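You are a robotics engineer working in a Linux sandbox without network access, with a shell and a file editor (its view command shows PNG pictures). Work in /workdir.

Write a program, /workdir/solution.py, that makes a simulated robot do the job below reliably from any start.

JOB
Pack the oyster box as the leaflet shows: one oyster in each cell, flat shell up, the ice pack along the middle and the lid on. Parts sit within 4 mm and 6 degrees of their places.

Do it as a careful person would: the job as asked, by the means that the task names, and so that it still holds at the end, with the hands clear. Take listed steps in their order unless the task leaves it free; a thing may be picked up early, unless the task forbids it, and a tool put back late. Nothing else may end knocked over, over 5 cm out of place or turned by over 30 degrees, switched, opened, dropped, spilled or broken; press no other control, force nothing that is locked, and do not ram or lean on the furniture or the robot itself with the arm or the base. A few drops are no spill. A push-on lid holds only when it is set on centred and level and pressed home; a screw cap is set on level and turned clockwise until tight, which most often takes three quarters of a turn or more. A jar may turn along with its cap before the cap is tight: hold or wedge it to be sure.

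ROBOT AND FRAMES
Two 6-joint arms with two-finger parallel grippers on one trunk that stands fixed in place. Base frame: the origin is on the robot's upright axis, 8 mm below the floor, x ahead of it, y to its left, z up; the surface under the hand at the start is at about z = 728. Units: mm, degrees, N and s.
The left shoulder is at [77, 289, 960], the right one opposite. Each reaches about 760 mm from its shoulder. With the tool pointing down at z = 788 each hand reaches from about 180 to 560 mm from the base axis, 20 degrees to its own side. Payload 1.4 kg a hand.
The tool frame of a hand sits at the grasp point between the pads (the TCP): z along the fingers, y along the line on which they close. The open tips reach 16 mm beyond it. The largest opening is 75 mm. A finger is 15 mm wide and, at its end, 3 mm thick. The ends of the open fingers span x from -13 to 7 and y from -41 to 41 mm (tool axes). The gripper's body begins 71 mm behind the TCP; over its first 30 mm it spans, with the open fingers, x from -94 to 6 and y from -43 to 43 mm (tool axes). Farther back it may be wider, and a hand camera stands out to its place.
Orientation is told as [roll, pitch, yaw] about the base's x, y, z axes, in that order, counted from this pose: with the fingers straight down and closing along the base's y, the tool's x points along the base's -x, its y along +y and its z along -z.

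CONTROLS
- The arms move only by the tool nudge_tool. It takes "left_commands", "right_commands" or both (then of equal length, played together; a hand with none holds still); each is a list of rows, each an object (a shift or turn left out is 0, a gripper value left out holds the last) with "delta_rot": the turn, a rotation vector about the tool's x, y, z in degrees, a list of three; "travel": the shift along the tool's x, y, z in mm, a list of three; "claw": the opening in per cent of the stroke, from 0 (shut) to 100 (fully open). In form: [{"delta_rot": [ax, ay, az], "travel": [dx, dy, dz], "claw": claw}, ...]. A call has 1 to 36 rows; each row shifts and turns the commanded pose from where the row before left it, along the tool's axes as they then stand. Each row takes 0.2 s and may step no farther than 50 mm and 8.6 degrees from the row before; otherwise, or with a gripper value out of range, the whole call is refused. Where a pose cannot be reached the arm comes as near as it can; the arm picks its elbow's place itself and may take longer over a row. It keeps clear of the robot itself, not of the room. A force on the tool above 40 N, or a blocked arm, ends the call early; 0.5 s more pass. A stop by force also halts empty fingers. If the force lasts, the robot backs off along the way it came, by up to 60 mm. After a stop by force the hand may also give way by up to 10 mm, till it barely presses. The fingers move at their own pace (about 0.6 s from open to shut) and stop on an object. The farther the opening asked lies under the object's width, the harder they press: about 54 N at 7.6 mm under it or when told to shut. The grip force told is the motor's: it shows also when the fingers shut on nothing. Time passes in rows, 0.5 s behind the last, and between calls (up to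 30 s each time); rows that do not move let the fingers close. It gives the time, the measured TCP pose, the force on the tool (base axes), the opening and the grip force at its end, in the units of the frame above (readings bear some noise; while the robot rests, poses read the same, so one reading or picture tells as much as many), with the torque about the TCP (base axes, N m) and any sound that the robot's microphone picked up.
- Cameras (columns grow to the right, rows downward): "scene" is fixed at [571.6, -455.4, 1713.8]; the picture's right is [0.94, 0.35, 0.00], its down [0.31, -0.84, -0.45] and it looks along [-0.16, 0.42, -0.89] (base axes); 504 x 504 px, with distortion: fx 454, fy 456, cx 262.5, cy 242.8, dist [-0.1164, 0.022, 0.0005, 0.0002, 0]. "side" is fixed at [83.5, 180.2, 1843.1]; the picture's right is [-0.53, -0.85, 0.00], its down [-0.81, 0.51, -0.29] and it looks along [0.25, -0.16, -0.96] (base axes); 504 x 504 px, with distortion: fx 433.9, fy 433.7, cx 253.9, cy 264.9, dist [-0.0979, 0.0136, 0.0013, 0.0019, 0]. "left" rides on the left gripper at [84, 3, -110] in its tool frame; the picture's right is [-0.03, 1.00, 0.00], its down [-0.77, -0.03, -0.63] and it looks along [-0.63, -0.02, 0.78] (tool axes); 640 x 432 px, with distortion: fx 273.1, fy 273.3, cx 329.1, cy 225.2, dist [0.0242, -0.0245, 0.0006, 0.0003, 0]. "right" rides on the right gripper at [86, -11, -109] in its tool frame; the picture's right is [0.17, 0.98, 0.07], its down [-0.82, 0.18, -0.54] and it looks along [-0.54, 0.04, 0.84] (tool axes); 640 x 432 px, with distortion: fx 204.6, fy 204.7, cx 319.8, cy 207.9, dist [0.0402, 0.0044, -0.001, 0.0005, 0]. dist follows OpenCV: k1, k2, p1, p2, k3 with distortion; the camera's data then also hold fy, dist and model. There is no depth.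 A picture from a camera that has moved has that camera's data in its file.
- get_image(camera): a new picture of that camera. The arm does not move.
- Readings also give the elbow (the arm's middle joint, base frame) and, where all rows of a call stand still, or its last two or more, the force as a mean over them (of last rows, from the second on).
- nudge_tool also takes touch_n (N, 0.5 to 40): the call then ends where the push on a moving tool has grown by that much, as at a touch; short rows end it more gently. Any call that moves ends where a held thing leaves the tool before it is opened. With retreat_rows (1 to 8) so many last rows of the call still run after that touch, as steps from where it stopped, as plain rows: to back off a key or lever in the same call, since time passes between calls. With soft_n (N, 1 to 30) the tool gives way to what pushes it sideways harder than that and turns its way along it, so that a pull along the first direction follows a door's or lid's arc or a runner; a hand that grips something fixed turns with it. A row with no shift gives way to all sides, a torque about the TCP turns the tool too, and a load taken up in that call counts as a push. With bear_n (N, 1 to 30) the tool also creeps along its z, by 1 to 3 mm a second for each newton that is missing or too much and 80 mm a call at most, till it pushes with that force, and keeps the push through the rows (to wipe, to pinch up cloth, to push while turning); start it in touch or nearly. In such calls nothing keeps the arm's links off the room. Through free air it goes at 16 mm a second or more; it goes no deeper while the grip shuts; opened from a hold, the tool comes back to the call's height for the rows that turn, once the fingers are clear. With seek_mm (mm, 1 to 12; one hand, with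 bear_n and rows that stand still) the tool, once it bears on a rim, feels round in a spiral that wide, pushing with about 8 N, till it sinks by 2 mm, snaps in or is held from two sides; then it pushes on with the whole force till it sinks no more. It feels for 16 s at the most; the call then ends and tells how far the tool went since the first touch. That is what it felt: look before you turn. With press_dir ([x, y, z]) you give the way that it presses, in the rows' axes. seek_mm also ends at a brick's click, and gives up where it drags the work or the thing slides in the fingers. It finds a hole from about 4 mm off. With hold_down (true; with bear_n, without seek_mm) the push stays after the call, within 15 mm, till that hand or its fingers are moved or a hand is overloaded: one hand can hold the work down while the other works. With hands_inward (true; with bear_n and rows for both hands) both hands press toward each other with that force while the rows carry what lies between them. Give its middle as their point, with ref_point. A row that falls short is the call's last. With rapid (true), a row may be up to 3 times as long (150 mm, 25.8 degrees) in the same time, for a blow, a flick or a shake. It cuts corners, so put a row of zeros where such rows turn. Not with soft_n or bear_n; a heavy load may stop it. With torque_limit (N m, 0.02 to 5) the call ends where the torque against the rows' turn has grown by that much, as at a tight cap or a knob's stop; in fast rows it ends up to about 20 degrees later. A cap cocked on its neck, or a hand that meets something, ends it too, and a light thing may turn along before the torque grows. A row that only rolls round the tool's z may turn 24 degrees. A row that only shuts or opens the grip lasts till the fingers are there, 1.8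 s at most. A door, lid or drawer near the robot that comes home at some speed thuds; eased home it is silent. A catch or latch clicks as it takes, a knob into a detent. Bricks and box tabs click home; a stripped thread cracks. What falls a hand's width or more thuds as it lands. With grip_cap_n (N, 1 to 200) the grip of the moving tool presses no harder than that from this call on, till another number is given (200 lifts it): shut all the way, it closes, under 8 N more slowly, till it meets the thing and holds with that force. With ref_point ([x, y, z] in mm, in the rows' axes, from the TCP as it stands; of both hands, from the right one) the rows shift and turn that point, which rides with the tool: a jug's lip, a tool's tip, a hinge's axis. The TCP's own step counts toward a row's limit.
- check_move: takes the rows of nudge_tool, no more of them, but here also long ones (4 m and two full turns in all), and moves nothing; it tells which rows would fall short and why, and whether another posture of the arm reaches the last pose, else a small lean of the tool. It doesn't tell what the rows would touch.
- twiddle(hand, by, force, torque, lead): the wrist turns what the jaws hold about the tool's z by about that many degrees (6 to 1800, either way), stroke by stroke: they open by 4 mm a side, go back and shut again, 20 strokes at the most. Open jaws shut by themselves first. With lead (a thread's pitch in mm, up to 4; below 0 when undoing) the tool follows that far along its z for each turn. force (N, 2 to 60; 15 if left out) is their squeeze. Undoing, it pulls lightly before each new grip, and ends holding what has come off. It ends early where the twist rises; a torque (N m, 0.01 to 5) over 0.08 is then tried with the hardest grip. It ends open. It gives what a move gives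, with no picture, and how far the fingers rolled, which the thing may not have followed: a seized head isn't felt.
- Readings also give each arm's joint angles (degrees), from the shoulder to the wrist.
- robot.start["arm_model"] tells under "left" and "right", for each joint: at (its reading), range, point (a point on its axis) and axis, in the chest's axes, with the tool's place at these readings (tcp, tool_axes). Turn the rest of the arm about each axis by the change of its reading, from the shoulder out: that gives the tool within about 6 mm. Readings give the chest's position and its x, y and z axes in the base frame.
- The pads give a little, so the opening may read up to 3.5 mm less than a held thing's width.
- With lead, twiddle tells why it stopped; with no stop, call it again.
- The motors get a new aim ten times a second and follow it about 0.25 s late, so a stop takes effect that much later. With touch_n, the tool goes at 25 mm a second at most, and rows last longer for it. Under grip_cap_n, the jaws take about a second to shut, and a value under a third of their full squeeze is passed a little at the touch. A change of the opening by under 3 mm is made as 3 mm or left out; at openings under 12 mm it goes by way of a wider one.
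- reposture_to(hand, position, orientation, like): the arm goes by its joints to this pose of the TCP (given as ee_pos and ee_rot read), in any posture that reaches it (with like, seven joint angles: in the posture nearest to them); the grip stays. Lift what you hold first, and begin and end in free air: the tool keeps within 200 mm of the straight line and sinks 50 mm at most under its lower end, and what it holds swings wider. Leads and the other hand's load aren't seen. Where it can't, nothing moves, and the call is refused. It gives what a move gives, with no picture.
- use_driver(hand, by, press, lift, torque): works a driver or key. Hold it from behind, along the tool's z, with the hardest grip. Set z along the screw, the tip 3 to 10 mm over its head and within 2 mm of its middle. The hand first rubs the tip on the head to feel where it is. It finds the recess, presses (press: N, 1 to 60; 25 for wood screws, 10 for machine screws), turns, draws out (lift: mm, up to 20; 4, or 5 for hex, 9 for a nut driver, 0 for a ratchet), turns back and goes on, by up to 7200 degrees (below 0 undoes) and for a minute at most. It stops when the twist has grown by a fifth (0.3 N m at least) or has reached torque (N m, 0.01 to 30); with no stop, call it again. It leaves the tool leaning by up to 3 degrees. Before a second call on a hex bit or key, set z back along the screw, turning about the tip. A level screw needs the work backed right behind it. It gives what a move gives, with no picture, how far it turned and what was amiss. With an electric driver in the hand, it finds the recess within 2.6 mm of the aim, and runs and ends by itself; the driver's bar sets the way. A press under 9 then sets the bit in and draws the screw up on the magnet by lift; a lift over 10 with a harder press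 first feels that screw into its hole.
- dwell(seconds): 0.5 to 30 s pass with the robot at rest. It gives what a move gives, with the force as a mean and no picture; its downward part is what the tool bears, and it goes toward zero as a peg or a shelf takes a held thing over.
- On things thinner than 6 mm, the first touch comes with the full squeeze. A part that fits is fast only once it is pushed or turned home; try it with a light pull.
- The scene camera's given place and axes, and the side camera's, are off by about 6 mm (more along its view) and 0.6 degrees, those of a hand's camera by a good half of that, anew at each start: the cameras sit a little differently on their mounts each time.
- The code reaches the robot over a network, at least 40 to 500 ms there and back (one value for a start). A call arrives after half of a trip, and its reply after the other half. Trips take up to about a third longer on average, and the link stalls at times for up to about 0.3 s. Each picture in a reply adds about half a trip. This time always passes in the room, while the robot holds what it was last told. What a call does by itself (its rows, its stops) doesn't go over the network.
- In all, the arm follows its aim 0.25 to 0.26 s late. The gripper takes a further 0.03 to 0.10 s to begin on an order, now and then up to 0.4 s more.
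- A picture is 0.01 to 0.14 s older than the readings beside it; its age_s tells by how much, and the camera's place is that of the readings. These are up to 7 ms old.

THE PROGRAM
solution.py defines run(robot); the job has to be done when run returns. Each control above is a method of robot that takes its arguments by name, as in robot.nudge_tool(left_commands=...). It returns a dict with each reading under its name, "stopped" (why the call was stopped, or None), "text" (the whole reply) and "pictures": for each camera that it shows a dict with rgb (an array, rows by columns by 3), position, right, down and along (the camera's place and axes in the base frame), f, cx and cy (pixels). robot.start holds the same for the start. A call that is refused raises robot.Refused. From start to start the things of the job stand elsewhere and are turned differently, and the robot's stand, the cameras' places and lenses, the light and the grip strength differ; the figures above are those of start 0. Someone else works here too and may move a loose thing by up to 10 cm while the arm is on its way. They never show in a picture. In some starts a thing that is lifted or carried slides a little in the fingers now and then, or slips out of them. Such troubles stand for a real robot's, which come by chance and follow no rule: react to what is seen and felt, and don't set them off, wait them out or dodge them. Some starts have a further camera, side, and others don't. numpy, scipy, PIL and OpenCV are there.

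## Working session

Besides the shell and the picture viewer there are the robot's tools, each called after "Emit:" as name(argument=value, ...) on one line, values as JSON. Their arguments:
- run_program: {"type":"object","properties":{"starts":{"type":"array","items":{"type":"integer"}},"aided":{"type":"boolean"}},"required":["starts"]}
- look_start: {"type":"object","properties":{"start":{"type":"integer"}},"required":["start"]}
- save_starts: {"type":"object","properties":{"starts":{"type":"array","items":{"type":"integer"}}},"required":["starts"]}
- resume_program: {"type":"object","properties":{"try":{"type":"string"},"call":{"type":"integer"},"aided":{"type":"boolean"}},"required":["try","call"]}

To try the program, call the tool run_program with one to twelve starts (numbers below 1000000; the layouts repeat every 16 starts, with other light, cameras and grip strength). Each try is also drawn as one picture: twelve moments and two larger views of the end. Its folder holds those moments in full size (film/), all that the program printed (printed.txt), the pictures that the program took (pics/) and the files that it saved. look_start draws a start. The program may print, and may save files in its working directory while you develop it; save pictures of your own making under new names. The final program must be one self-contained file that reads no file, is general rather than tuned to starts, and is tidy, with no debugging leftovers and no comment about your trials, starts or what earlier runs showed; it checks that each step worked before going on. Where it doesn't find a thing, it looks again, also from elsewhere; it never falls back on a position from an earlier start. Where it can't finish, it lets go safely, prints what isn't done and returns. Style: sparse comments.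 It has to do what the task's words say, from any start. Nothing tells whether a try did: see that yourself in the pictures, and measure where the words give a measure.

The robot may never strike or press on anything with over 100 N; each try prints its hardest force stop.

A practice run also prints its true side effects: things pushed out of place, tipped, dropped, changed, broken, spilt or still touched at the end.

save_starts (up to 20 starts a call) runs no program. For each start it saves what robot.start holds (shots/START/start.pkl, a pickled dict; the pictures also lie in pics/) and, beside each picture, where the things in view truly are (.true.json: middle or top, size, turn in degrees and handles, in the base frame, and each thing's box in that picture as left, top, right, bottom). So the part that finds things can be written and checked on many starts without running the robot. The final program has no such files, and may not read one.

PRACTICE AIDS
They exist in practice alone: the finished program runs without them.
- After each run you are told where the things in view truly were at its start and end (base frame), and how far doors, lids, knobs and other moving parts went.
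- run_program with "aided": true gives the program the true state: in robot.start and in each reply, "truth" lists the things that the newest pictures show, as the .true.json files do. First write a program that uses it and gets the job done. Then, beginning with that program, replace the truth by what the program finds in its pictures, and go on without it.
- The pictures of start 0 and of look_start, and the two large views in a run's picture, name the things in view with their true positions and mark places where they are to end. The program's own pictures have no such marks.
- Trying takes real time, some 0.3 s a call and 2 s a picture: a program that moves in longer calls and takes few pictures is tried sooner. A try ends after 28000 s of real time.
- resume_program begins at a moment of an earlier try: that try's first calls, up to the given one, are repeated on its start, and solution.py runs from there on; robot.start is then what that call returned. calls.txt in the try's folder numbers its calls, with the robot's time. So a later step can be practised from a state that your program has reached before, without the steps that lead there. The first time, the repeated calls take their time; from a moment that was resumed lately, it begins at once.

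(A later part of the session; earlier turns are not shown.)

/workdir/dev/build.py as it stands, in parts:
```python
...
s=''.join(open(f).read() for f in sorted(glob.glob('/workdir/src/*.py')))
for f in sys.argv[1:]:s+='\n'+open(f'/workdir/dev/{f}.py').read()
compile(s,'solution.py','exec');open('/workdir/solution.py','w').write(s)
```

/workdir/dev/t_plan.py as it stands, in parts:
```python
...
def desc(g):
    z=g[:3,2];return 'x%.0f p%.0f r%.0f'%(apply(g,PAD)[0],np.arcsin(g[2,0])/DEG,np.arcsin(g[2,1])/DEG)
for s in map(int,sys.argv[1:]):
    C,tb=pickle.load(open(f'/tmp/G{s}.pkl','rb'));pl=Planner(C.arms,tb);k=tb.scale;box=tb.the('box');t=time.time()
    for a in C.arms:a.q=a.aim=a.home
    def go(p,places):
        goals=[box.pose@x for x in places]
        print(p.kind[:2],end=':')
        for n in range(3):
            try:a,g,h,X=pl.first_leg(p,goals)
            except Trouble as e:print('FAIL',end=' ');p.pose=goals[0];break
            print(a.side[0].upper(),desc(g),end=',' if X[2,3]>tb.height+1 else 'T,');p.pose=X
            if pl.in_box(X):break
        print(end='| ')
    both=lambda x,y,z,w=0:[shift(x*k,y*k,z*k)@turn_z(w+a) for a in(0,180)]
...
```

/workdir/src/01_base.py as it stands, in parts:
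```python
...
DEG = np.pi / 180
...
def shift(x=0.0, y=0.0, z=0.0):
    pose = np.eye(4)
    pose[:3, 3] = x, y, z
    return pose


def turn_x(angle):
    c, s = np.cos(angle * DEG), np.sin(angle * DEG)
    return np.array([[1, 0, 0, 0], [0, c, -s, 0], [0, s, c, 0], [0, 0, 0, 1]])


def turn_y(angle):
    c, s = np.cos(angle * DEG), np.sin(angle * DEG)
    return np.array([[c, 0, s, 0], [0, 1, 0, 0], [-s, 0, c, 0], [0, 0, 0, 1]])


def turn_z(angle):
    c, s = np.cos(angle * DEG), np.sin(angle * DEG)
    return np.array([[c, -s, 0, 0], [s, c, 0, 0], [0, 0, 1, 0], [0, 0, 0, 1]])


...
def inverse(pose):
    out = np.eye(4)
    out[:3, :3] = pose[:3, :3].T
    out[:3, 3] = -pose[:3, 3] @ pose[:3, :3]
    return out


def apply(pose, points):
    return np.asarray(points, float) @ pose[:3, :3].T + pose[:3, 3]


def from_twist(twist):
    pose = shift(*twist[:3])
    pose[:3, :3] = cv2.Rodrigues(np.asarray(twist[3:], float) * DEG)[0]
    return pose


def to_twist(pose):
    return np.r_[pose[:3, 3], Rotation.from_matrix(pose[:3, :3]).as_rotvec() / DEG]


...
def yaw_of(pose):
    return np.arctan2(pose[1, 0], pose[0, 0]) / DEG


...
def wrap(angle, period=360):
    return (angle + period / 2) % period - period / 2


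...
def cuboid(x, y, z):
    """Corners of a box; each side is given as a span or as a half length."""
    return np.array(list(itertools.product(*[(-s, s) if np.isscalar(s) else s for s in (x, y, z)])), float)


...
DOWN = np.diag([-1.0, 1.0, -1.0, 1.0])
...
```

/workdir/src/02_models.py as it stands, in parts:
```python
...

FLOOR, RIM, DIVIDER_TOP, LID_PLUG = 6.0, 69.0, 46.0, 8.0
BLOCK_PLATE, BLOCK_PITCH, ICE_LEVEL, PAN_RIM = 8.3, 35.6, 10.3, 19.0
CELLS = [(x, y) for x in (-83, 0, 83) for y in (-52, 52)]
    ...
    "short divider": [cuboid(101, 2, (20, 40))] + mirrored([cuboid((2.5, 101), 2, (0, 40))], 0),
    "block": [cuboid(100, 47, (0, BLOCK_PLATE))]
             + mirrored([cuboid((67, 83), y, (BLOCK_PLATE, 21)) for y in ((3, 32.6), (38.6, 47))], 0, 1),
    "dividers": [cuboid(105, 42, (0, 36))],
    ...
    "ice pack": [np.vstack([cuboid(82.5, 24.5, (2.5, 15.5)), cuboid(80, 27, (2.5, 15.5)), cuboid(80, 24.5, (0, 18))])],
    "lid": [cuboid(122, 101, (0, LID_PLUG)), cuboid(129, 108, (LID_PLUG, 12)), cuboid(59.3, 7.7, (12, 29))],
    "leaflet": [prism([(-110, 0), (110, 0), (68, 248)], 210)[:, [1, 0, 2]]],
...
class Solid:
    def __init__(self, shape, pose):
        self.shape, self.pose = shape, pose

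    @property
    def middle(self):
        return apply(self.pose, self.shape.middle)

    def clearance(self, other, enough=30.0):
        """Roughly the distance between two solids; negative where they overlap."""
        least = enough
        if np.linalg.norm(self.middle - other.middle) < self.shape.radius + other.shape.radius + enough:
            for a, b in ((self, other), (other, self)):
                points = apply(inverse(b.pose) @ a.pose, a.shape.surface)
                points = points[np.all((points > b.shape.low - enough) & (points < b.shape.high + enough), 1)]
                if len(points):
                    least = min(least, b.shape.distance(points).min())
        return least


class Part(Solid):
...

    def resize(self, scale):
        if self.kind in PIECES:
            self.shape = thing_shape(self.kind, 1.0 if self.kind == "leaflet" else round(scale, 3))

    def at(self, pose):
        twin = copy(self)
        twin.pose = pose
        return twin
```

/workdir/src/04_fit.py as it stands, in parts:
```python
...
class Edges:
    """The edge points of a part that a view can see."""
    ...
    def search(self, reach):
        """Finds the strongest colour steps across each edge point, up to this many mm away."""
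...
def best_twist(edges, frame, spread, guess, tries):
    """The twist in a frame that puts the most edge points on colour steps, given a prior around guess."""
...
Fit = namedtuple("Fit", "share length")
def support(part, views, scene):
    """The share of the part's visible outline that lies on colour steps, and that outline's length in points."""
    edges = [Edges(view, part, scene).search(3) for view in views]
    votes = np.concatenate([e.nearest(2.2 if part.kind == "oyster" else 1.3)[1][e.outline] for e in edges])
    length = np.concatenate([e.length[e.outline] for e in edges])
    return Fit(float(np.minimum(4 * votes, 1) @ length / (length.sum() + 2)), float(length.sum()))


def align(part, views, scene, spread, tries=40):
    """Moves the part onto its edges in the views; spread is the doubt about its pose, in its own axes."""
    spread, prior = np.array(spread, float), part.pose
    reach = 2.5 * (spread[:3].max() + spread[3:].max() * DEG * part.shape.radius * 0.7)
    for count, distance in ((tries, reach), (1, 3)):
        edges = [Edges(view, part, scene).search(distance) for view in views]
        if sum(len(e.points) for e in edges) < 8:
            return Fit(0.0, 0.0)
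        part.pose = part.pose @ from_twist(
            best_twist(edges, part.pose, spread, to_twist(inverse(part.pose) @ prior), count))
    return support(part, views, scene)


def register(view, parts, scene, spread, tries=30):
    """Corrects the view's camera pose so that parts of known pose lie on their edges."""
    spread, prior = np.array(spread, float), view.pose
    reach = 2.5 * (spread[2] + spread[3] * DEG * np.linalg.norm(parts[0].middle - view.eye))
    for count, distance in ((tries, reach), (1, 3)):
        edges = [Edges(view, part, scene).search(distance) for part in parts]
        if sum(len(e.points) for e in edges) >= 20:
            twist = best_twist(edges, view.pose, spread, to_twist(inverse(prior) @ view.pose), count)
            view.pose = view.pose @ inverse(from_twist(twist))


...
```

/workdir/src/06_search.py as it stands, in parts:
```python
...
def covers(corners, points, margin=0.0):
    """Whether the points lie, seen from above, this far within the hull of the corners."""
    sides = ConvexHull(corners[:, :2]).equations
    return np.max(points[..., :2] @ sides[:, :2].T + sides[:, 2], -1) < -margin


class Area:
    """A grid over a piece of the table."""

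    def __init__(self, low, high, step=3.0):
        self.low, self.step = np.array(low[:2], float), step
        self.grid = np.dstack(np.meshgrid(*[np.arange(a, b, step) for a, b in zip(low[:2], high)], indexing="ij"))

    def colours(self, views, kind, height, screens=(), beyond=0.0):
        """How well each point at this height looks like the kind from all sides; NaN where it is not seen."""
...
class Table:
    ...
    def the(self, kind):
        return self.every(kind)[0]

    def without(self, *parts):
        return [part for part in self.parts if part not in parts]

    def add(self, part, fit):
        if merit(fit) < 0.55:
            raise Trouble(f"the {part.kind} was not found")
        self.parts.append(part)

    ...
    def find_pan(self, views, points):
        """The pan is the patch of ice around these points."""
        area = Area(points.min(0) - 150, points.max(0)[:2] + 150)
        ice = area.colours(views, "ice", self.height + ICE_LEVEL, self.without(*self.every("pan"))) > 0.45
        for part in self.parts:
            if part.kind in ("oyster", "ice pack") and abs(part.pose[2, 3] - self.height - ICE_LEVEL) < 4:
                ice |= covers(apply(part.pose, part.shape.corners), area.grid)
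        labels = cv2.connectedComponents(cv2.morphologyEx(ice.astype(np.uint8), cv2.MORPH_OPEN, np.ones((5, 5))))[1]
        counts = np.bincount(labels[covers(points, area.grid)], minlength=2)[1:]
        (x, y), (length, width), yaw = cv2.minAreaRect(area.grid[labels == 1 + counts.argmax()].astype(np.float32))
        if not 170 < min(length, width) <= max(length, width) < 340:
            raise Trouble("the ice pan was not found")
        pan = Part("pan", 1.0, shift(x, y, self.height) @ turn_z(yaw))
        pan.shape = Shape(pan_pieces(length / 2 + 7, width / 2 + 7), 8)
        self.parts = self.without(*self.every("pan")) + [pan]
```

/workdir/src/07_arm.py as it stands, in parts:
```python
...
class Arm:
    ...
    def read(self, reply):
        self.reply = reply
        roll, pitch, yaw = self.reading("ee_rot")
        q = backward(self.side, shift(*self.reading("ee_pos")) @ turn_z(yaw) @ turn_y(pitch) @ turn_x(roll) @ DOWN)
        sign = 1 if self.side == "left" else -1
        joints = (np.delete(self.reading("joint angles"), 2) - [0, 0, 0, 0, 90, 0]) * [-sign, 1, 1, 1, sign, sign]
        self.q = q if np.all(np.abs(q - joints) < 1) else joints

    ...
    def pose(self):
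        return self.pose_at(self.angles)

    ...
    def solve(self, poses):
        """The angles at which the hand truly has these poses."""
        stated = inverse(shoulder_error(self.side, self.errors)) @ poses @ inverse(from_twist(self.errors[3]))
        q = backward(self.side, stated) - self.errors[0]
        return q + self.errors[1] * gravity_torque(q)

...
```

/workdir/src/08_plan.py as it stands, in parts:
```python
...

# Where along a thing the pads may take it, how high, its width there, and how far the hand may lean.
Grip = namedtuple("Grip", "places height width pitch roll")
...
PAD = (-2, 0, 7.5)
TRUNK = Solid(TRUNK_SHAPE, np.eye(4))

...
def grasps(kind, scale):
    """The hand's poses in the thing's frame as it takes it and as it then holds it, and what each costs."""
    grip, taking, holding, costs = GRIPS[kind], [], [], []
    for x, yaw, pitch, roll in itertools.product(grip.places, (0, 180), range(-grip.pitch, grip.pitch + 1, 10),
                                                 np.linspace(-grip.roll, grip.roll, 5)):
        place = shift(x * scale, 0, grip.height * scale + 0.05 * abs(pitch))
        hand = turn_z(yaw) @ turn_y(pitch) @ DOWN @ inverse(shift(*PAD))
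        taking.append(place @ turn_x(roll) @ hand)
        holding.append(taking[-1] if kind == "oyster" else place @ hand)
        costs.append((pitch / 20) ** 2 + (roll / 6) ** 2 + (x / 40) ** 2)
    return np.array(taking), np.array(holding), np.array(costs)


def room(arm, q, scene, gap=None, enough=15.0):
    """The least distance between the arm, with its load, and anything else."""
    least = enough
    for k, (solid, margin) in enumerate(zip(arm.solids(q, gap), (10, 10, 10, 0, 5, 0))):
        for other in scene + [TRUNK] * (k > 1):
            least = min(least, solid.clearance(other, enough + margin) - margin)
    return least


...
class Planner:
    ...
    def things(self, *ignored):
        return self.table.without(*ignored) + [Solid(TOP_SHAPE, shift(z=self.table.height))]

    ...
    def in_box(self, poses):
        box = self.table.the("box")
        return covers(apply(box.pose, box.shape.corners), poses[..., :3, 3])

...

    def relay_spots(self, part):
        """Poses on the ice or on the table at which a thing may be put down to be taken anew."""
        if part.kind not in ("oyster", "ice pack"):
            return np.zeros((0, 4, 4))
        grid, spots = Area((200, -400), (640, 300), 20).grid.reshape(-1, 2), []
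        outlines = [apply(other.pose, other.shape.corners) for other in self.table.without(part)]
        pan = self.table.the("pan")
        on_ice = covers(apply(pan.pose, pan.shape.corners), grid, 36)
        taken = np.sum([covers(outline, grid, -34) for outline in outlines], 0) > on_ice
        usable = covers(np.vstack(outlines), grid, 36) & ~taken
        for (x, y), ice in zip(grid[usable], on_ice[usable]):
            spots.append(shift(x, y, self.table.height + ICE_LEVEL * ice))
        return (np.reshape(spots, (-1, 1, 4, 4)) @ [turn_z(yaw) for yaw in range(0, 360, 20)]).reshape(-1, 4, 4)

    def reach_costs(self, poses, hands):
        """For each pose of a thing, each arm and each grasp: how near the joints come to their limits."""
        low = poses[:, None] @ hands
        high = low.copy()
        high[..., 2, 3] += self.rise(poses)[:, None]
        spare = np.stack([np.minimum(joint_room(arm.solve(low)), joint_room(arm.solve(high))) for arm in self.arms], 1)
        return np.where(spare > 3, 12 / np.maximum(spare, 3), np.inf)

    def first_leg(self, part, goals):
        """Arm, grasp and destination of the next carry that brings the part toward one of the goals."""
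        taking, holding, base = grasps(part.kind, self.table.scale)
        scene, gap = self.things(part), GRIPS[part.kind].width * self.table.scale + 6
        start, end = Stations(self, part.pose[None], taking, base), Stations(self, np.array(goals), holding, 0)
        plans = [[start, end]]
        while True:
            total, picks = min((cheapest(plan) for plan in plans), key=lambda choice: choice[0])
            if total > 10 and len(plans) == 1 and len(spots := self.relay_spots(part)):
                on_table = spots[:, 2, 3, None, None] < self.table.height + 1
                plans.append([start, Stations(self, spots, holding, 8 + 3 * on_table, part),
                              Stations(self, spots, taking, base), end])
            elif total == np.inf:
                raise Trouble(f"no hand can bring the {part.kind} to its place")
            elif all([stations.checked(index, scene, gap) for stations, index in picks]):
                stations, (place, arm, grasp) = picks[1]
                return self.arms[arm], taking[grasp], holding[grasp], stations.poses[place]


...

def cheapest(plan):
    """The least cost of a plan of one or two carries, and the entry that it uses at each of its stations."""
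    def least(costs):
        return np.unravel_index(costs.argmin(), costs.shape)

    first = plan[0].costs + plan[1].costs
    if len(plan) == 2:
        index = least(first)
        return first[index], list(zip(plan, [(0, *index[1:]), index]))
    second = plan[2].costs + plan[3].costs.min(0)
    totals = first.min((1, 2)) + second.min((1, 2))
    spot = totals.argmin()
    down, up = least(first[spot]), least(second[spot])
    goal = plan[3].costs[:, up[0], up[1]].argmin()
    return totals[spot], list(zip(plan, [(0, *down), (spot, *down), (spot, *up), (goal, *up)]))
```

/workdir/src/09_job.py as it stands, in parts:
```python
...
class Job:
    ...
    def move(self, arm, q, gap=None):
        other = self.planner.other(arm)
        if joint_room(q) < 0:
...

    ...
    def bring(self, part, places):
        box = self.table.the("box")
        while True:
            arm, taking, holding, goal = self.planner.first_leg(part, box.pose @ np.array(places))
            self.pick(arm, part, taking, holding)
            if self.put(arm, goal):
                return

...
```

View /workdir/v/a.png

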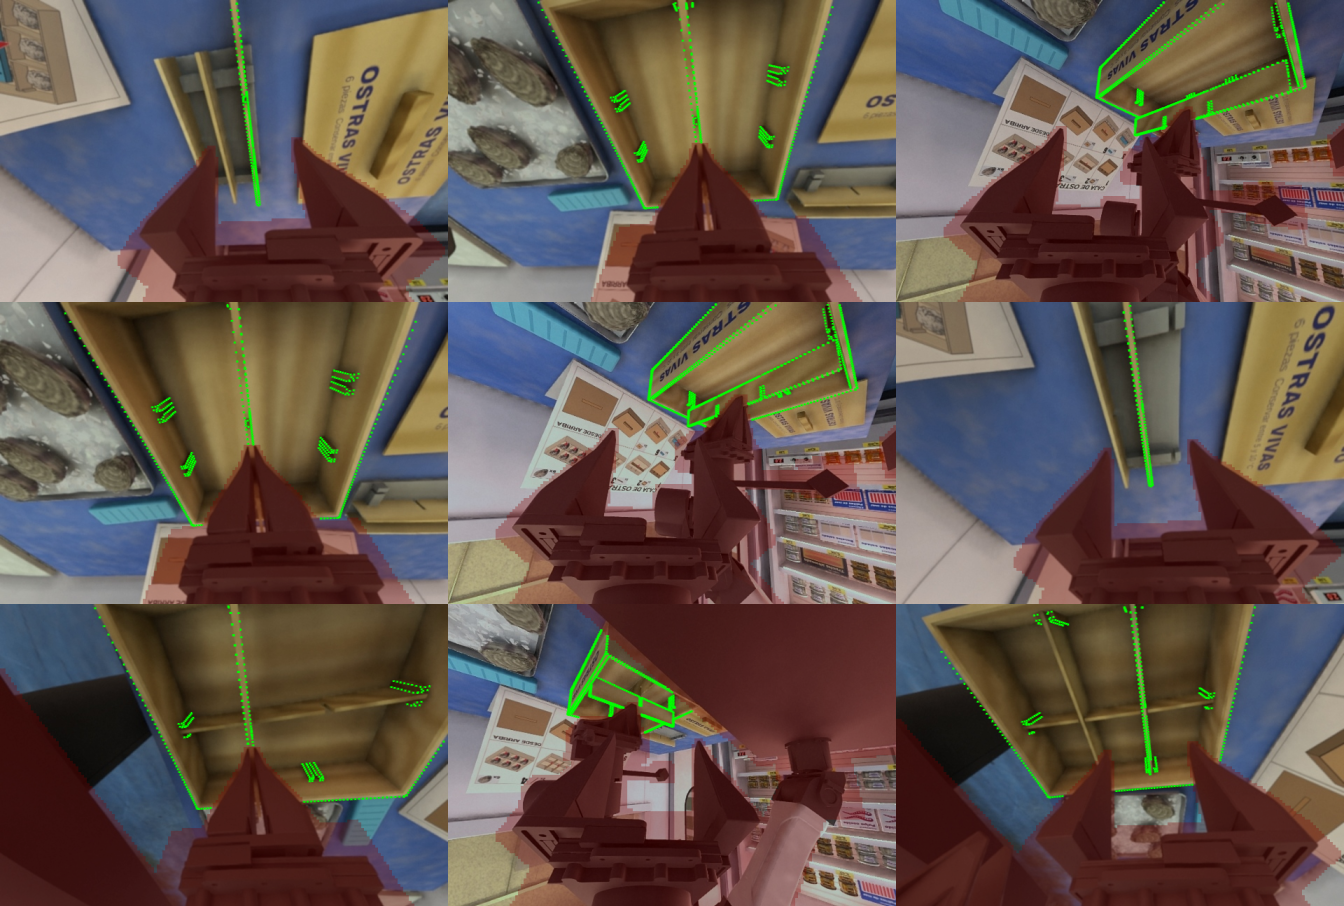

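```bash
cd /workdir && export OMP_NUM_THREADS=1 OPENBLAS_NUM_THREADS=1 && cat > dev/ed.py <<'E'
"""small editing helper"""
import glob
class F:
    def __init__(s,n):s.p=glob.glob(f'/workdir/src/{n:02d}_*.py')[0] if isinstance(n,int) else '/workdir/dev/'+n;s.s=open(s.p).read()
    def r(s,a,b,n=1):
        assert s.s.count(a)==n or(n==0 and a in s.s),(s.p,a,s.s.count(a));s.s=s.s.replace(a,b);return s.w()
    def span(s,a,b,t):
        i=s.s.index(a);j=s.s.index(b,i+1) if b else len(s.s);s.s=s.s[:i]+t+s.s[j:];return s.w()
    def w(s):open(s.p,'w').write(s.s);return s
E
cd dev && python3 - <<'E'
from ed import F
f=F(2)
f.r("6.0, 69.0, 46.0, 8.0","6.0, 69.0, 46.0, 8.3").r("(LID_PLUG, 12)), cuboid(59.3, 7.7, (12, 29))","(LID_PLUG, 11.8)), cuboid(59.5, 7.7, (11.8, 28.7))")
f.r("8.3, 35.6, 10.3","8.0, 35.6, 10.3").r("cuboid(100, 47, (0","cuboid(99.6, 46.8, (0").r("(BLOCK_PLATE, 21)) for y in ((3, 32.6), (38.6, 47))","(BLOCK_PLATE, 20.3)) for y in ((3, 32.6), (38.6, 46.8))")
f.r('''    def clearance(self''','''    @property
    def corners(self):
        return apply(self.pose, self.shape.corners)

    def clearance(self''')
f=F(4)
f.span("def align(","def register(",'''def align(part, views, scene, spread, tries=40, riders=()):
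    """Moves the part and its riders onto their edges; spread is the doubt about its pose, in its own axes."""
    spread, prior = np.array(spread, float), part.pose
    reach = 2.5 * (spread[:3].max() + spread[3:].max() * DEG * part.shape.radius * 0.7)
    scene = [other for other in scene if other is not part] + [part, *riders]
    for count, distance in ((tries, reach), (1, 3)):
        edges = [Edges(view, each, scene).search(distance) for view in views for each in (part, *riders)]
        if sum(len(e.points) for e in edges) < 8:
            return Fit(0.0, 0.0)
        twist = best_twist(edges, part.pose, spread, to_twist(inverse(part.pose) @ prior), count)
        part.move(part.pose @ from_twist(twist), riders)
    return support(part, views, scene)


''')
F(2).r('''    def at(self''','''    def move(self, pose, riders=()):
        change = pose @ inverse(self.pose)
        for each in (self, *riders):
            each.pose = from_twist(to_twist(change @ each.pose))

    def at(self''')
f=F(6)
f.r("covers(apply(part.pose, part.shape.corners), area.grid)","covers(part.corners, area.grid)")
f.r('''    def add(self''','''    def riders(self, holder):
        """The things that stand in the box or in the block."""
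        top = {"box": RIM - 4, "block": BLOCK_PLATE + 4}.get(holder.kind, 0) * self.scale
        return [part for part in self.without(holder)
                if 3 < part.pose[2, 3] - self.height < top and covers(holder.corners, part.middle)]

    def add(self''')
f.r('''class Area:''','''def outlines(corners, poses):
    """Points round the hull of the corners as seen from above, for each of these poses."""
    ring = corners[ConvexHull(corners[:, :2]).vertices]
    points = np.vstack([np.linspace(a, b, int(np.linalg.norm(b - a) / 18) + 1, endpoint=False)
                        for a, b in zip(ring, np.roll(ring, 1, 0))])
    return points @ np.swapaxes(poses[..., :3, :3], -1, -2) + poses[..., None, :3, 3]


class Area:''')
f=F(8)
f.span("# Where along","PAD =",'''# Where the pads may take a thing, how high, its width there, the way that they close, and how far the hand may lean.
Grip = namedtuple("Grip", "places height width yaw pitch roll")
GRIPS = {
    "long divider": Grip([(x, 0) for x in (0, -14, 14, -66, 66)], 28, 4, 0, 30, 8),
    "short divider": Grip([(x, 0) for x in (-22, 22, -55, 55)], 28, 4, 0, 30, 8),
    "oyster": Grip([(-8, 0)], 21, 51.5, 0, 40, 8),
    "ice pack": Grip([(x, 0) for x in (0, -22, 22, -45, 45, -70, 70)], 11.5, 54, 0, 45, 12),
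    "lid": Grip([(x, 0) for x in (0, -15, 15)], 22.5, 15.4, 0, 30, 12),
    "block": Grip([(x, y) for x in (-75, 75) for y in (-47, 47)], 18, 16, 90, 40, 0),
}
''')
f.span("    for x, yaw, pitch, roll in","def room(",'''    for (x, y), yaw, pitch, roll in itertools.product(grip.places, (0, 180), range(-grip.pitch, grip.pitch + 1, 5),
                                                      np.unique(np.linspace(-grip.roll, grip.roll, 5))):
        place = shift(x * scale, y * scale, grip.height * scale + 0.05 * abs(pitch))
        hand = turn_z(grip.yaw + yaw) @ turn_y(pitch) @ DOWN @ inverse(shift(*PAD))
        taking.append(place @ turn_x(roll) @ hand)
        holding.append(taking[-1] if kind == "oyster" else place @ hand)
        costs.append((pitch / 20) ** 2 + (roll / 6) ** 2 + (x / 40) ** 2)
    return np.array(taking), np.array(holding), np.array(costs)


''')
f.r('''        box = self.table.the("box")
        return covers(apply(box.pose, box.shape.corners), poses[..., :3, 3])''','''        return covers(self.table.the("box").corners, poses[..., :3, 3])''')
f.span("    def relay_spots","    def reach_costs",'''    def surely_table(self):
        return np.vstack([part.corners for part in self.table.parts])

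    def relay_spots(self, part):
        """Poses on the ice or on the table at which a thing may be put down to be taken anew."""
        grid = Area((200, -300), (640, 300), 20).grid.reshape(-1, 2)
        spots = np.array([shift(x, y, self.table.height) for x, y in grid[covers(self.surely_table(), grid, 30)]])
        spots = (spots[:, None] @ [turn_z(yaw) for yaw in range(0, 360, 20)]).reshape(-1, 4, 4)
        for other in self.table.without(part):
            near = np.flatnonzero(covers(other.corners, spots[:, :3, 3], -part.shape.radius - 10))
            points = outlines(part.shape.corners, spots[near])
            on_ice = covers(other.corners, points, 10).all(1) & (other.kind == "pan")
            spots[near[on_ice], 2, 3] += ICE_LEVEL
            spots = np.delete(spots, near[covers(other.corners, points, -10).any(1) & ~on_ice], 0)
        return spots[self.random.permutation(len(spots))[:1200]]

''')
f.span("    def first_leg","def cheapest",'''    def carry(self, part, goals):
        """The next carry that brings the part toward one of the goals, if there is one."""
        taking, holding, costs = grasps(part.kind, self.table.scale)
        if part.kind == "ice pack":
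            costs = np.where(np.abs(holding[:, 0, 3]) < 36, costs, np.inf)
        start, end = Stations(self, part, [part.pose], taking, costs), Stations(self, part, goals, holding)
        total, leg = self.choose([start, end])
        if total > 10 and part.kind in ("oyster", "ice pack") and len(spots := self.relay_spots(part)):
            on_table = spots[:, 2, 3, None, None] < self.table.height + 1
            relay = Stations(self, part, spots, holding, 8 + 3 * on_table), Stations(self, part, spots, taking, costs)
            total, leg = min((total, leg), self.choose([start, *relay, end]), key=lambda choice: choice[0])
        return leg

    def choose(self, plan):
        """The least cost of going by these stations, and the first leg of that way."""
        while True:
            total, picks = cheapest(plan)
            if total == np.inf:
                return total, None
            if all([stations.checked(index) for stations, index in picks]):
                stations, (place, arm, grasp) = picks[1]
                taking, holding, _ = grasps(stations.part.kind, self.table.scale)
                return total, Leg(stations.part, self.arms[arm], taking[grasp], holding[grasp], stations.poses[place])

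    def ease(self, part, poses):
        """The cost of the best grasp of the part at each pose, whatever is in the way."""
        taking, _, costs = grasps(part.kind, self.table.scale)
        easy = np.flatnonzero(costs < 3.5)
        easy = self.random.choice(easy, min(len(easy), 80), replace=False)
        return Stations(self, part, poses, taking[easy], costs[easy]).costs.min((1, 2))

    def slides(self, part, reach, *ignored):
        """Straight ways on which the part can slide over the table: four poses on each, and what each costs."""
        steps = np.arange(-reach, reach + 1, 12)
        moves = np.array(list(itertools.product(steps, steps, range(-24, 25, 8))))
        moves = moves[covers(self.surely_table(), part.pose[:3, 3] + moves, 12)]
        moves = moves[np.linalg.norm(moves[:, :2], axis=1) < 1.2 * reach]
        ways = np.array([[shift(share * x, share * y) @ part.pose @ turn_z(share * yaw)
                          for share in (0.25, 0.5, 0.75, 1)] for x, y, yaw in moves])
        free = np.ones(len(ways), bool)
        for other in self.table.without(part, *self.table.riders(part), *ignored):
            if part.clearance(other, 2 * reach) < 1.5 * reach:
                for k, margin in ((3, 9), (2, 6), (1, 3), (0, 0)):
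                    free[free] = ~covers(other.corners, outlines(self.bulk(part), ways[free, k]), -margin).any(1)
        return ways[free], np.linalg.norm(moves[free] / (40, 40, 15), axis=1)

    def bulk(self, part):
        return apply(inverse(part.pose), np.vstack([each.corners for each in (part, *self.table.riders(part))]))

    def slide(self, part, goals, extra, *ignored):
        taking, holding, costs = grasps(part.kind, self.table.scale)
        return self.choose([Stations(self, part, [part.pose], taking, costs, ignored),
                            Stations(self, part, goals, holding, extra[:, None, None], ignored)])[1]

    def slides_into_reach(self, part):
        """The slides that bring a part nearer: of its block if it stands in one, and of the lid if that is in the way."""
        lid, block = self.table.the("lid"), self.table.the("block")
        if part not in self.table.riders(block):
            ways, costs = self.slides(part, 156)
            return [self.slide(part, ways[:, -1], costs + 3 * self.ease(part, ways[:, -1]))]
        ways, costs = self.slides(block, 180, lid)
        for rider in self.table.riders(block)[::-1]:
            costs = costs + 1.5 * self.ease(rider, ways[:, -1] @ inverse(block.pose) @ rider.pose)
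            ways, costs = ways[costs < np.inf], costs[costs < np.inf]
        lid_ways, lid_costs = self.slides(lid, 108)
        lid_goals = np.vstack([[lid.pose], lid_ways[:, -1]])
        lid_costs = np.r_[0, 2 + lid_costs + self.ease(lid, lid_goals[1:]) / 2]
        best = np.inf, [None]
        for k in np.argsort(costs)[:150]:
            swept = np.vstack([apply(pose, self.bulk(block)) for pose in ways[k, 1:]])
            extra = np.where(covers(swept, outlines(lid.shape.corners, lid_goals), -9).any(1), np.inf, lid_costs)
            if costs[k] + extra.min() < best[0]:
                legs = [self.slide(lid, lid_goals[[extra.argmin()]], np.zeros(1))] if extra.argmin() else []
                legs.append(self.slide(block, ways[[k], -1], np.zeros(1), lid))
                best = (costs[k] + extra.min(), legs) if all(legs) else best
        return best[1]


class Stations:
    """Poses of a part, with the cost of each arm's grasps there. Collisions are checked only when it matters."""

    def __init__(self, planner, part, poses, hands, extra=0.0, ignored=()):
        self.arms, self.scene = planner.arms, planner.things(part, *ignored)
        self.part, self.poses, self.hands, self.done = part, np.array(poses), hands, set()
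        batches = np.array_split(self.poses, len(poses) // 100 + 1)
        self.costs = extra + np.vstack([planner.reach_costs(batch, hands) for batch in batches])

    def checked(self, index):
        """Whether this cost was final already; if not, it is now."""
        if index in self.done:
            return True
        self.done.add(index)
        arm, gap = self.arms[index[1]], GRIPS[self.part.kind].width * self.part.scale + 6
        space = room(arm, arm.solve(self.poses[index[0]] @ self.hands[index[2]]), self.scene, gap, 6)
        self.costs[index] += 8 / (space + 3) if space > -2.2 else np.inf
        return False


''')
f.r('''TRUNK = Solid''','''Leg = namedtuple("Leg", "part arm taking holding goal")
TRUNK = Solid''')
F(2).r('''    def resize(self, scale):
''','''    def resize(self, scale):
        self.scale = scale
''')
t=F('t_plan.py')
t.span("        for n in range(3)","        print(end","""        for n in range(4):
            l=pl.carry(p,goals)
            if not l:
                for l in pl.slides_into_reach(p):
                    if not l:print('FAIL',end=' ');p.pose=goals[0];return
                    print('slide',l.part.kind,desc(l.taking),(l.goal-l.part.pose)[:2,3],round(wrap(yaw_of(l.goal)-yaw_of(l.part.pose))),end=',');l.part.move(l.goal,tb.riders(l.part))
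                continue
            X=l.goal;print(l.arm.side[0].upper(),desc(l.taking),end=',' if X[2,3]>tb.height+1 else 'T,');p.pose=X
            if pl.in_box(X):break
""").r("pl=Planner","tb.resize(tb.height,tb.scale);pl=Planner")
E
(python3 t_plan.py 16 17 18 20 21 23 > /tmp/a.txt 2>&1 &  python3 t_plan.py 26 27 28 30 31 > /tmp/b.txt 2>&1; wait); cat /tmp/a.txt /tmp/b.txt | sed 's/oy://g; s/ [xpr]-\?0//g; s/ x-[78] / /g'
```

```text
16 lo:L p-10,| sh:L x22 p10,| sh:L x22 p10 r8,| R p-5 r4,| R p-10,| L x-8,| R p-10 r-4,| L p-10 r-4,| R p5,L r-4,| ic:R p-15,| li:L p-5,| t 7
17 lo:L x15 p-25 r-4,| sh:slide lid [-60.  24.] 0,slide block x79 p-15 [-96. -12.] 0,L x23 p-10,| sh:L x23 p-10 r-4,| R r4,| R p-25 r8,| R p-20,| L p-5 r-4,| R x-8,L p-15 r8,| R p-35 r-4,| ic:R x23 p-20,| li:L p-5,| t 12
18 lo:L x14 p10 r8,| sh:slide lid [-72.   0.] -8,slide block x74 p-20 [-108.  -24.] 0,L x22 p-5,| sh:L x22 r4,| R p-5 r-4,| L p-15,| R p-20,| R p-25 r-8,| L r8,| R p-5,L p-5 r4,| ic:slide ice pack x-44 p-45 r-6 [-156.  -48.] 16,R x-22 p-20,| li:L,| t 21
20 lo:L,| sh:L x22 p5 r8,| sh:slide lid [-24.   0.] 0,slide block x75 p-10 [-24. -24.] -8,L x22 p10 r4,| L p-10 r-4,| R p-15 r4,| R p-30,| R x-8,L r4,| R p-5,L r-4,| L p-40,| ic:FAIL li:L p-5,| t 18
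21 lo:L,| sh:L x-21 p-5,| sh:L x-21 p-10,| L x-7,| L p-5,| L p-15 r-4,| L p-25 r4,| R x-7,L r-4,| R p-5,L r4,| ic:R x-21 p-45,L,| li:L,| t 31
23 lo:L r4,| sh:slide lid [-12.   0.] 0,slide block x79 p-15 [-60. -48.] -8,L x23 p-10,| sh:L x23 r4,| L p-5 r4,| L r4,| L p-15,| R p-25 r-4,| R p-35,| R p-5,L p-5 r-4,| ic:FAIL li:L p-5,| t 17
26 lo:L x13 p-25 r-8,| sh:slide lid p-5 [-24.  12.] -8,slide block x70 p-20 [-108.  -24.] -8,L x-51 p25,| sh:L x21,| R p-5 r4,| L p-15,| R p-20 r-8,| L p-25,| Traceback (most recent call last):
  File "/workdir/dev/t_plan.py", line 29, in <module>
    for i in np.argsort(c):go(O[i],[cells[i]])
                           ~~^^^^^^^^^^^^^^^^^
  File "/workdir/dev/t_plan.py", line 13, in go
    for l in pl.slides_into_reach(p):
             ~~~~~~~~~~~~~~~~~~~~^^^
  File "/workdir/src/08_plan.py", line 211, in slides_into_reach
    return [self.slide(part, ways[:, -1], costs + 3 * self.ease(part, ways[:, -1]))]
            ~~~~~~~~~~^^^^^^^^^^^^^^^^^^^^^^^^^^^^^^^^^^^^^^^^^^^^^^^^^^^^^^^^^^^^^
  File "/workdir/src/08_plan.py", line 203, in slide
    return self.choose([Stations(self, part, [part.pose], taking, costs, ignored),
           ~~~~~~~~~~~^^^^^^^^^^^^^^^^^^^^^^^^^^^^^^^^^^^^^^^^^^^^^^^^^^^^^^^^^^^^
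                        Stations(self, part, goals, holding, extra[:, None, None], ignored)])[1]
                        ^^^^^^^^^^^^^^^^^^^^^^^^^^^^^^^^^^^^^^^^^^^^^^^^^^^^^^^^^^^^^^^^^^^^^
  File "/workdir/src/08_plan.py", line 168, in choose
    total, picks = cheapest(plan)
                   ~~~~~~~~^^^^^^
  File "/workdir/src/08_plan.py", line 257, in cheapest
    index = least(first)
  File "/workdir/src/08_plan.py", line 253, in least
    return np.unravel_index(costs.argmin(), costs.shape)
                            ~~~~~~~~~~~~^^
ValueError: attempt to get argmin of an empty sequence
```

```bash
cd /workdir && ls -la . src dev runs && wc -l src/*.py dev/*.py
```

```text
.:
total 112
drwxr-xr-x  9 agent agent  4096 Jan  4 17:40 .
drwxr-xr-x 22 root  root   4096 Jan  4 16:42 ..
drwxr-xr-x  3 agent agent  4096 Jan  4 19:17 dev
drwxr-xr-x  2 agent agent  4096 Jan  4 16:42 pics
drwxr-xr-x 31 agent agent  4096 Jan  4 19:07 runs
drwxr-xr-x 38 agent agent  4096 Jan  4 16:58 shots
-rw-r--r--  1 agent agent 74431 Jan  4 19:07 solution.py
drwxr-xr-x  2 agent agent  4096 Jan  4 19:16 src
drwxr-xr-x  3 agent agent  4096 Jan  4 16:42 start0
drwxr-xr-x  2 agent agent  4096 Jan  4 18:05 v

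dev:
total 156
drwxr-xr-x 3 agent agent 4096 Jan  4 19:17 .
drwxr-xr-x 9 agent agent 4096 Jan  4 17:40 ..
-rw-r--r-- 1 agent agent 1666 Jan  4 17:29 ba.py
-rw-r--r-- 1 agent agent 1622 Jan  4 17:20 ba2.py
-rw-r--r-- 1 agent agent 1889 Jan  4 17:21 ba3.py
-rw-r--r-- 1 agent agent 2021 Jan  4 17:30 ba4.py
-rw-r--r-- 1 agent agent 1893 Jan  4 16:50 base.py
-rw-r--r-- 1 agent agent  230 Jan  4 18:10 build.py
-rw-r--r-- 1 agent agent  478 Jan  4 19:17 ed.py
-rw-r--r-- 1 agent agent 5088 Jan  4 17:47 geo0.py
-rw-r--r-- 1 agent agent  262 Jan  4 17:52 geo1.py
-rw-r--r-- 1 agent agent 4881 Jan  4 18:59 hooks.py
-rw-r--r-- 1 agent agent 3860 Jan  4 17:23 kin.py
-rw-r--r-- 1 agent agent  618 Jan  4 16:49 mont.py
-rw-r--r-- 1 agent agent 3126 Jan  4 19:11 off.py
drwxr-xr-x 2 agent agent 4096 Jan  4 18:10 old
-rw-r--r-- 1 agent agent 1924 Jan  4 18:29 shapefit.py
-rw-r--r-- 1 agent agent 1320 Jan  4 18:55 t_all.py
-rw-r--r-- 1 agent agent  623 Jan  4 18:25 t_cal.py
-rw-r--r-- 1 agent agent 1186 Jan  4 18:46 t_col.py
-rw-r--r-- 1 agent agent 1630 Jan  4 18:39 t_div.py
-rw-r--r-- 1 agent agent 1224 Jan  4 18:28 t_find.py
-rw-r--r-- 1 agent agent  943 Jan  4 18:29 t_find2.py
-rw-r--r-- 1 agent agent  738 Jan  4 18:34 t_oy.py
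-rw-r--r-- 1 agent agent 1291 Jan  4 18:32 t_oy2.py
-rw-r--r-- 1 agent agent 1858 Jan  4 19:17 t_plan.py
-rw-r--r-- 1 agent agent 1457 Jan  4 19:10 t_plan2.py
-rw-r--r-- 1 agent agent 1285 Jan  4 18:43 t_rest.py
-rw-r--r-- 1 agent agent  850 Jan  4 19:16 t_s.py
-rw-r--r-- 1 agent agent  512 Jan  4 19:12 t_z.py
-rw-r--r-- 1 agent agent  732 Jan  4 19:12 t_z2.py
-rw-r--r-- 1 agent agent  368 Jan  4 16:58 truth.py
-rw-r--r-- 1 agent agent  302 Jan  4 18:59 x_1.py
-rw-r--r-- 1 agent agent 1222 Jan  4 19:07 x_2.py
-rw-r--r-- 1 agent agent 1360 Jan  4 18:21 x_fric.py
-rw-r--r-- 1 agent agent 3168 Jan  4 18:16 x_survey.py

runs:
total 124
drwxr-xr-x 31 agent agent 4096 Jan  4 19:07 .
drwxr-xr-x  9 agent agent 4096 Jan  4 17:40 ..
drwxr-xr-x  4 agent agent 4096 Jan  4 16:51 002_start6
drwxr-xr-x  4 agent agent 4096 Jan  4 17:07 004_start0
drwxr-xr-x  4 agent agent 4096 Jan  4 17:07 004_start4
drwxr-xr-x  4 agent agent 4096 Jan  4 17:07 004_start6
drwxr-xr-x  4 agent agent 4096 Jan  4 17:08 004_start8
drwxr-xr-x  4 agent agent 4096 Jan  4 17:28 005_start15
drwxr-xr-x  4 agent agent 4096 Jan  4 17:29 005_start9
drwxr-xr-x  4 agent agent 4096 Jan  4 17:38 006_start6
drwxr-xr-x  4 agent agent 4096 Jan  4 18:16 007_start16
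drwxr-xr-x  4 agent agent 4096 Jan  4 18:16 007_start17
drwxr-xr-x  4 agent agent 4096 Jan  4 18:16 007_start18
drwxr-xr-x  4 agent agent 4096 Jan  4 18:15 007_start19
drwxr-xr-x  4 agent agent 4096 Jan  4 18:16 007_start20
drwxr-xr-x  4 agent agent 4096 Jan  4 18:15 007_start21
drwxr-xr-x  4 agent agent 4096 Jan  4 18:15 007_start22
drwxr-xr-x  4 agent agent 4096 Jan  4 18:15 007_start23
drwxr-xr-x  4 agent agent 4096 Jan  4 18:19 008_start24
drwxr-xr-x  4 agent agent 4096 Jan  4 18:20 008_start25
drwxr-xr-x  4 agent agent 4096 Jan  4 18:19 008_start26
drwxr-xr-x  4 agent agent 4096 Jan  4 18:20 008_start27
drwxr-xr-x  4 agent agent 4096 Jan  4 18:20 008_start28
drwxr-xr-x  4 agent agent 4096 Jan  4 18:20 008_start29
drwxr-xr-x  4 agent agent 4096 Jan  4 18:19 008_start30
drwxr-xr-x  4 agent agent 4096 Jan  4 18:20 008_start31
drwxr-xr-x  4 agent agent 4096 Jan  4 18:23 009_start24
drwxr-xr-x  4 agent agent 4096 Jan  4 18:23 009_start26
drwxr-xr-x  4 agent agent 4096 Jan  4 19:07 010_start24
drwxr-xr-x  4 agent agent 4096 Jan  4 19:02 010_start27
drwxr-xr-x  4 agent agent 4096 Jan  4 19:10 011_start27

src:
total 96
drwxr-xr-x 2 agent agent  4096 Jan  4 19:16 .
drwxr-xr-x 9 agent agent  4096 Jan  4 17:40 ..
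-rw-r--r-- 1 agent agent  9230 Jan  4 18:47 01_base.py
-rw-r--r-- 1 agent agent  5735 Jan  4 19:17 02_models.py
-rw-r--r-- 1 agent agent  3791 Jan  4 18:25 03_view.py
-rw-r--r-- 1 agent agent  8635 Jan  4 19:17 04_fit.py
-rw-r--r-- 1 agent agent  6548 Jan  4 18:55 05_calibrate.py
-rw-r--r-- 1 agent agent  9432 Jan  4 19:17 06_search.py
-rw-r--r-- 1 agent agent  7869 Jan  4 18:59 07_arm.py
-rw-r--r-- 1 agent agent 14730 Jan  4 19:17 08_plan.py
-rw-r--r-- 1 agent agent  7515 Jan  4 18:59 09_job.py
   232 src/01_base.py
   135 src/02_models.py
    86 src/03_view.py
   155 src/04_fit.py
   111 src/05_calibrate.py
   188 src/06_search.py
   160 src/07_arm.py
   264 src/08_plan.py
   166 src/09_job.py
    37 dev/ba.py
    28 dev/ba2.py
    29 dev/ba3.py
    36 dev/ba4.py
    37 dev/base.py
     4 dev/build.py
     9 dev/ed.py
    91 dev/geo0.py
     6 dev/geo1.py
    76 dev/hooks.py
    69 dev/kin.py
    12 dev/mont.py
    54 dev/off.py
    35 dev/shapefit.py
    23 dev/t_all.py
     9 dev/t_cal.py
    18 dev/t_col.py
    28 dev/t_div.py
    16 dev/t_find.py
    14 dev/t_find2.py
    12 dev/t_oy.py
    20 dev/t_oy2.py
    30 dev/t_plan.py
    23 dev/t_plan2.py
    19 dev/t_rest.py
    13 dev/t_s.py
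     9 dev/t_z.py
    11 dev/t_z2.py
     9 dev/truth.py
     7 dev/x_1.py
    20 dev/x_2.py
    22 dev/x_fric.py
    43 dev/x_survey.py
  2366 total
```

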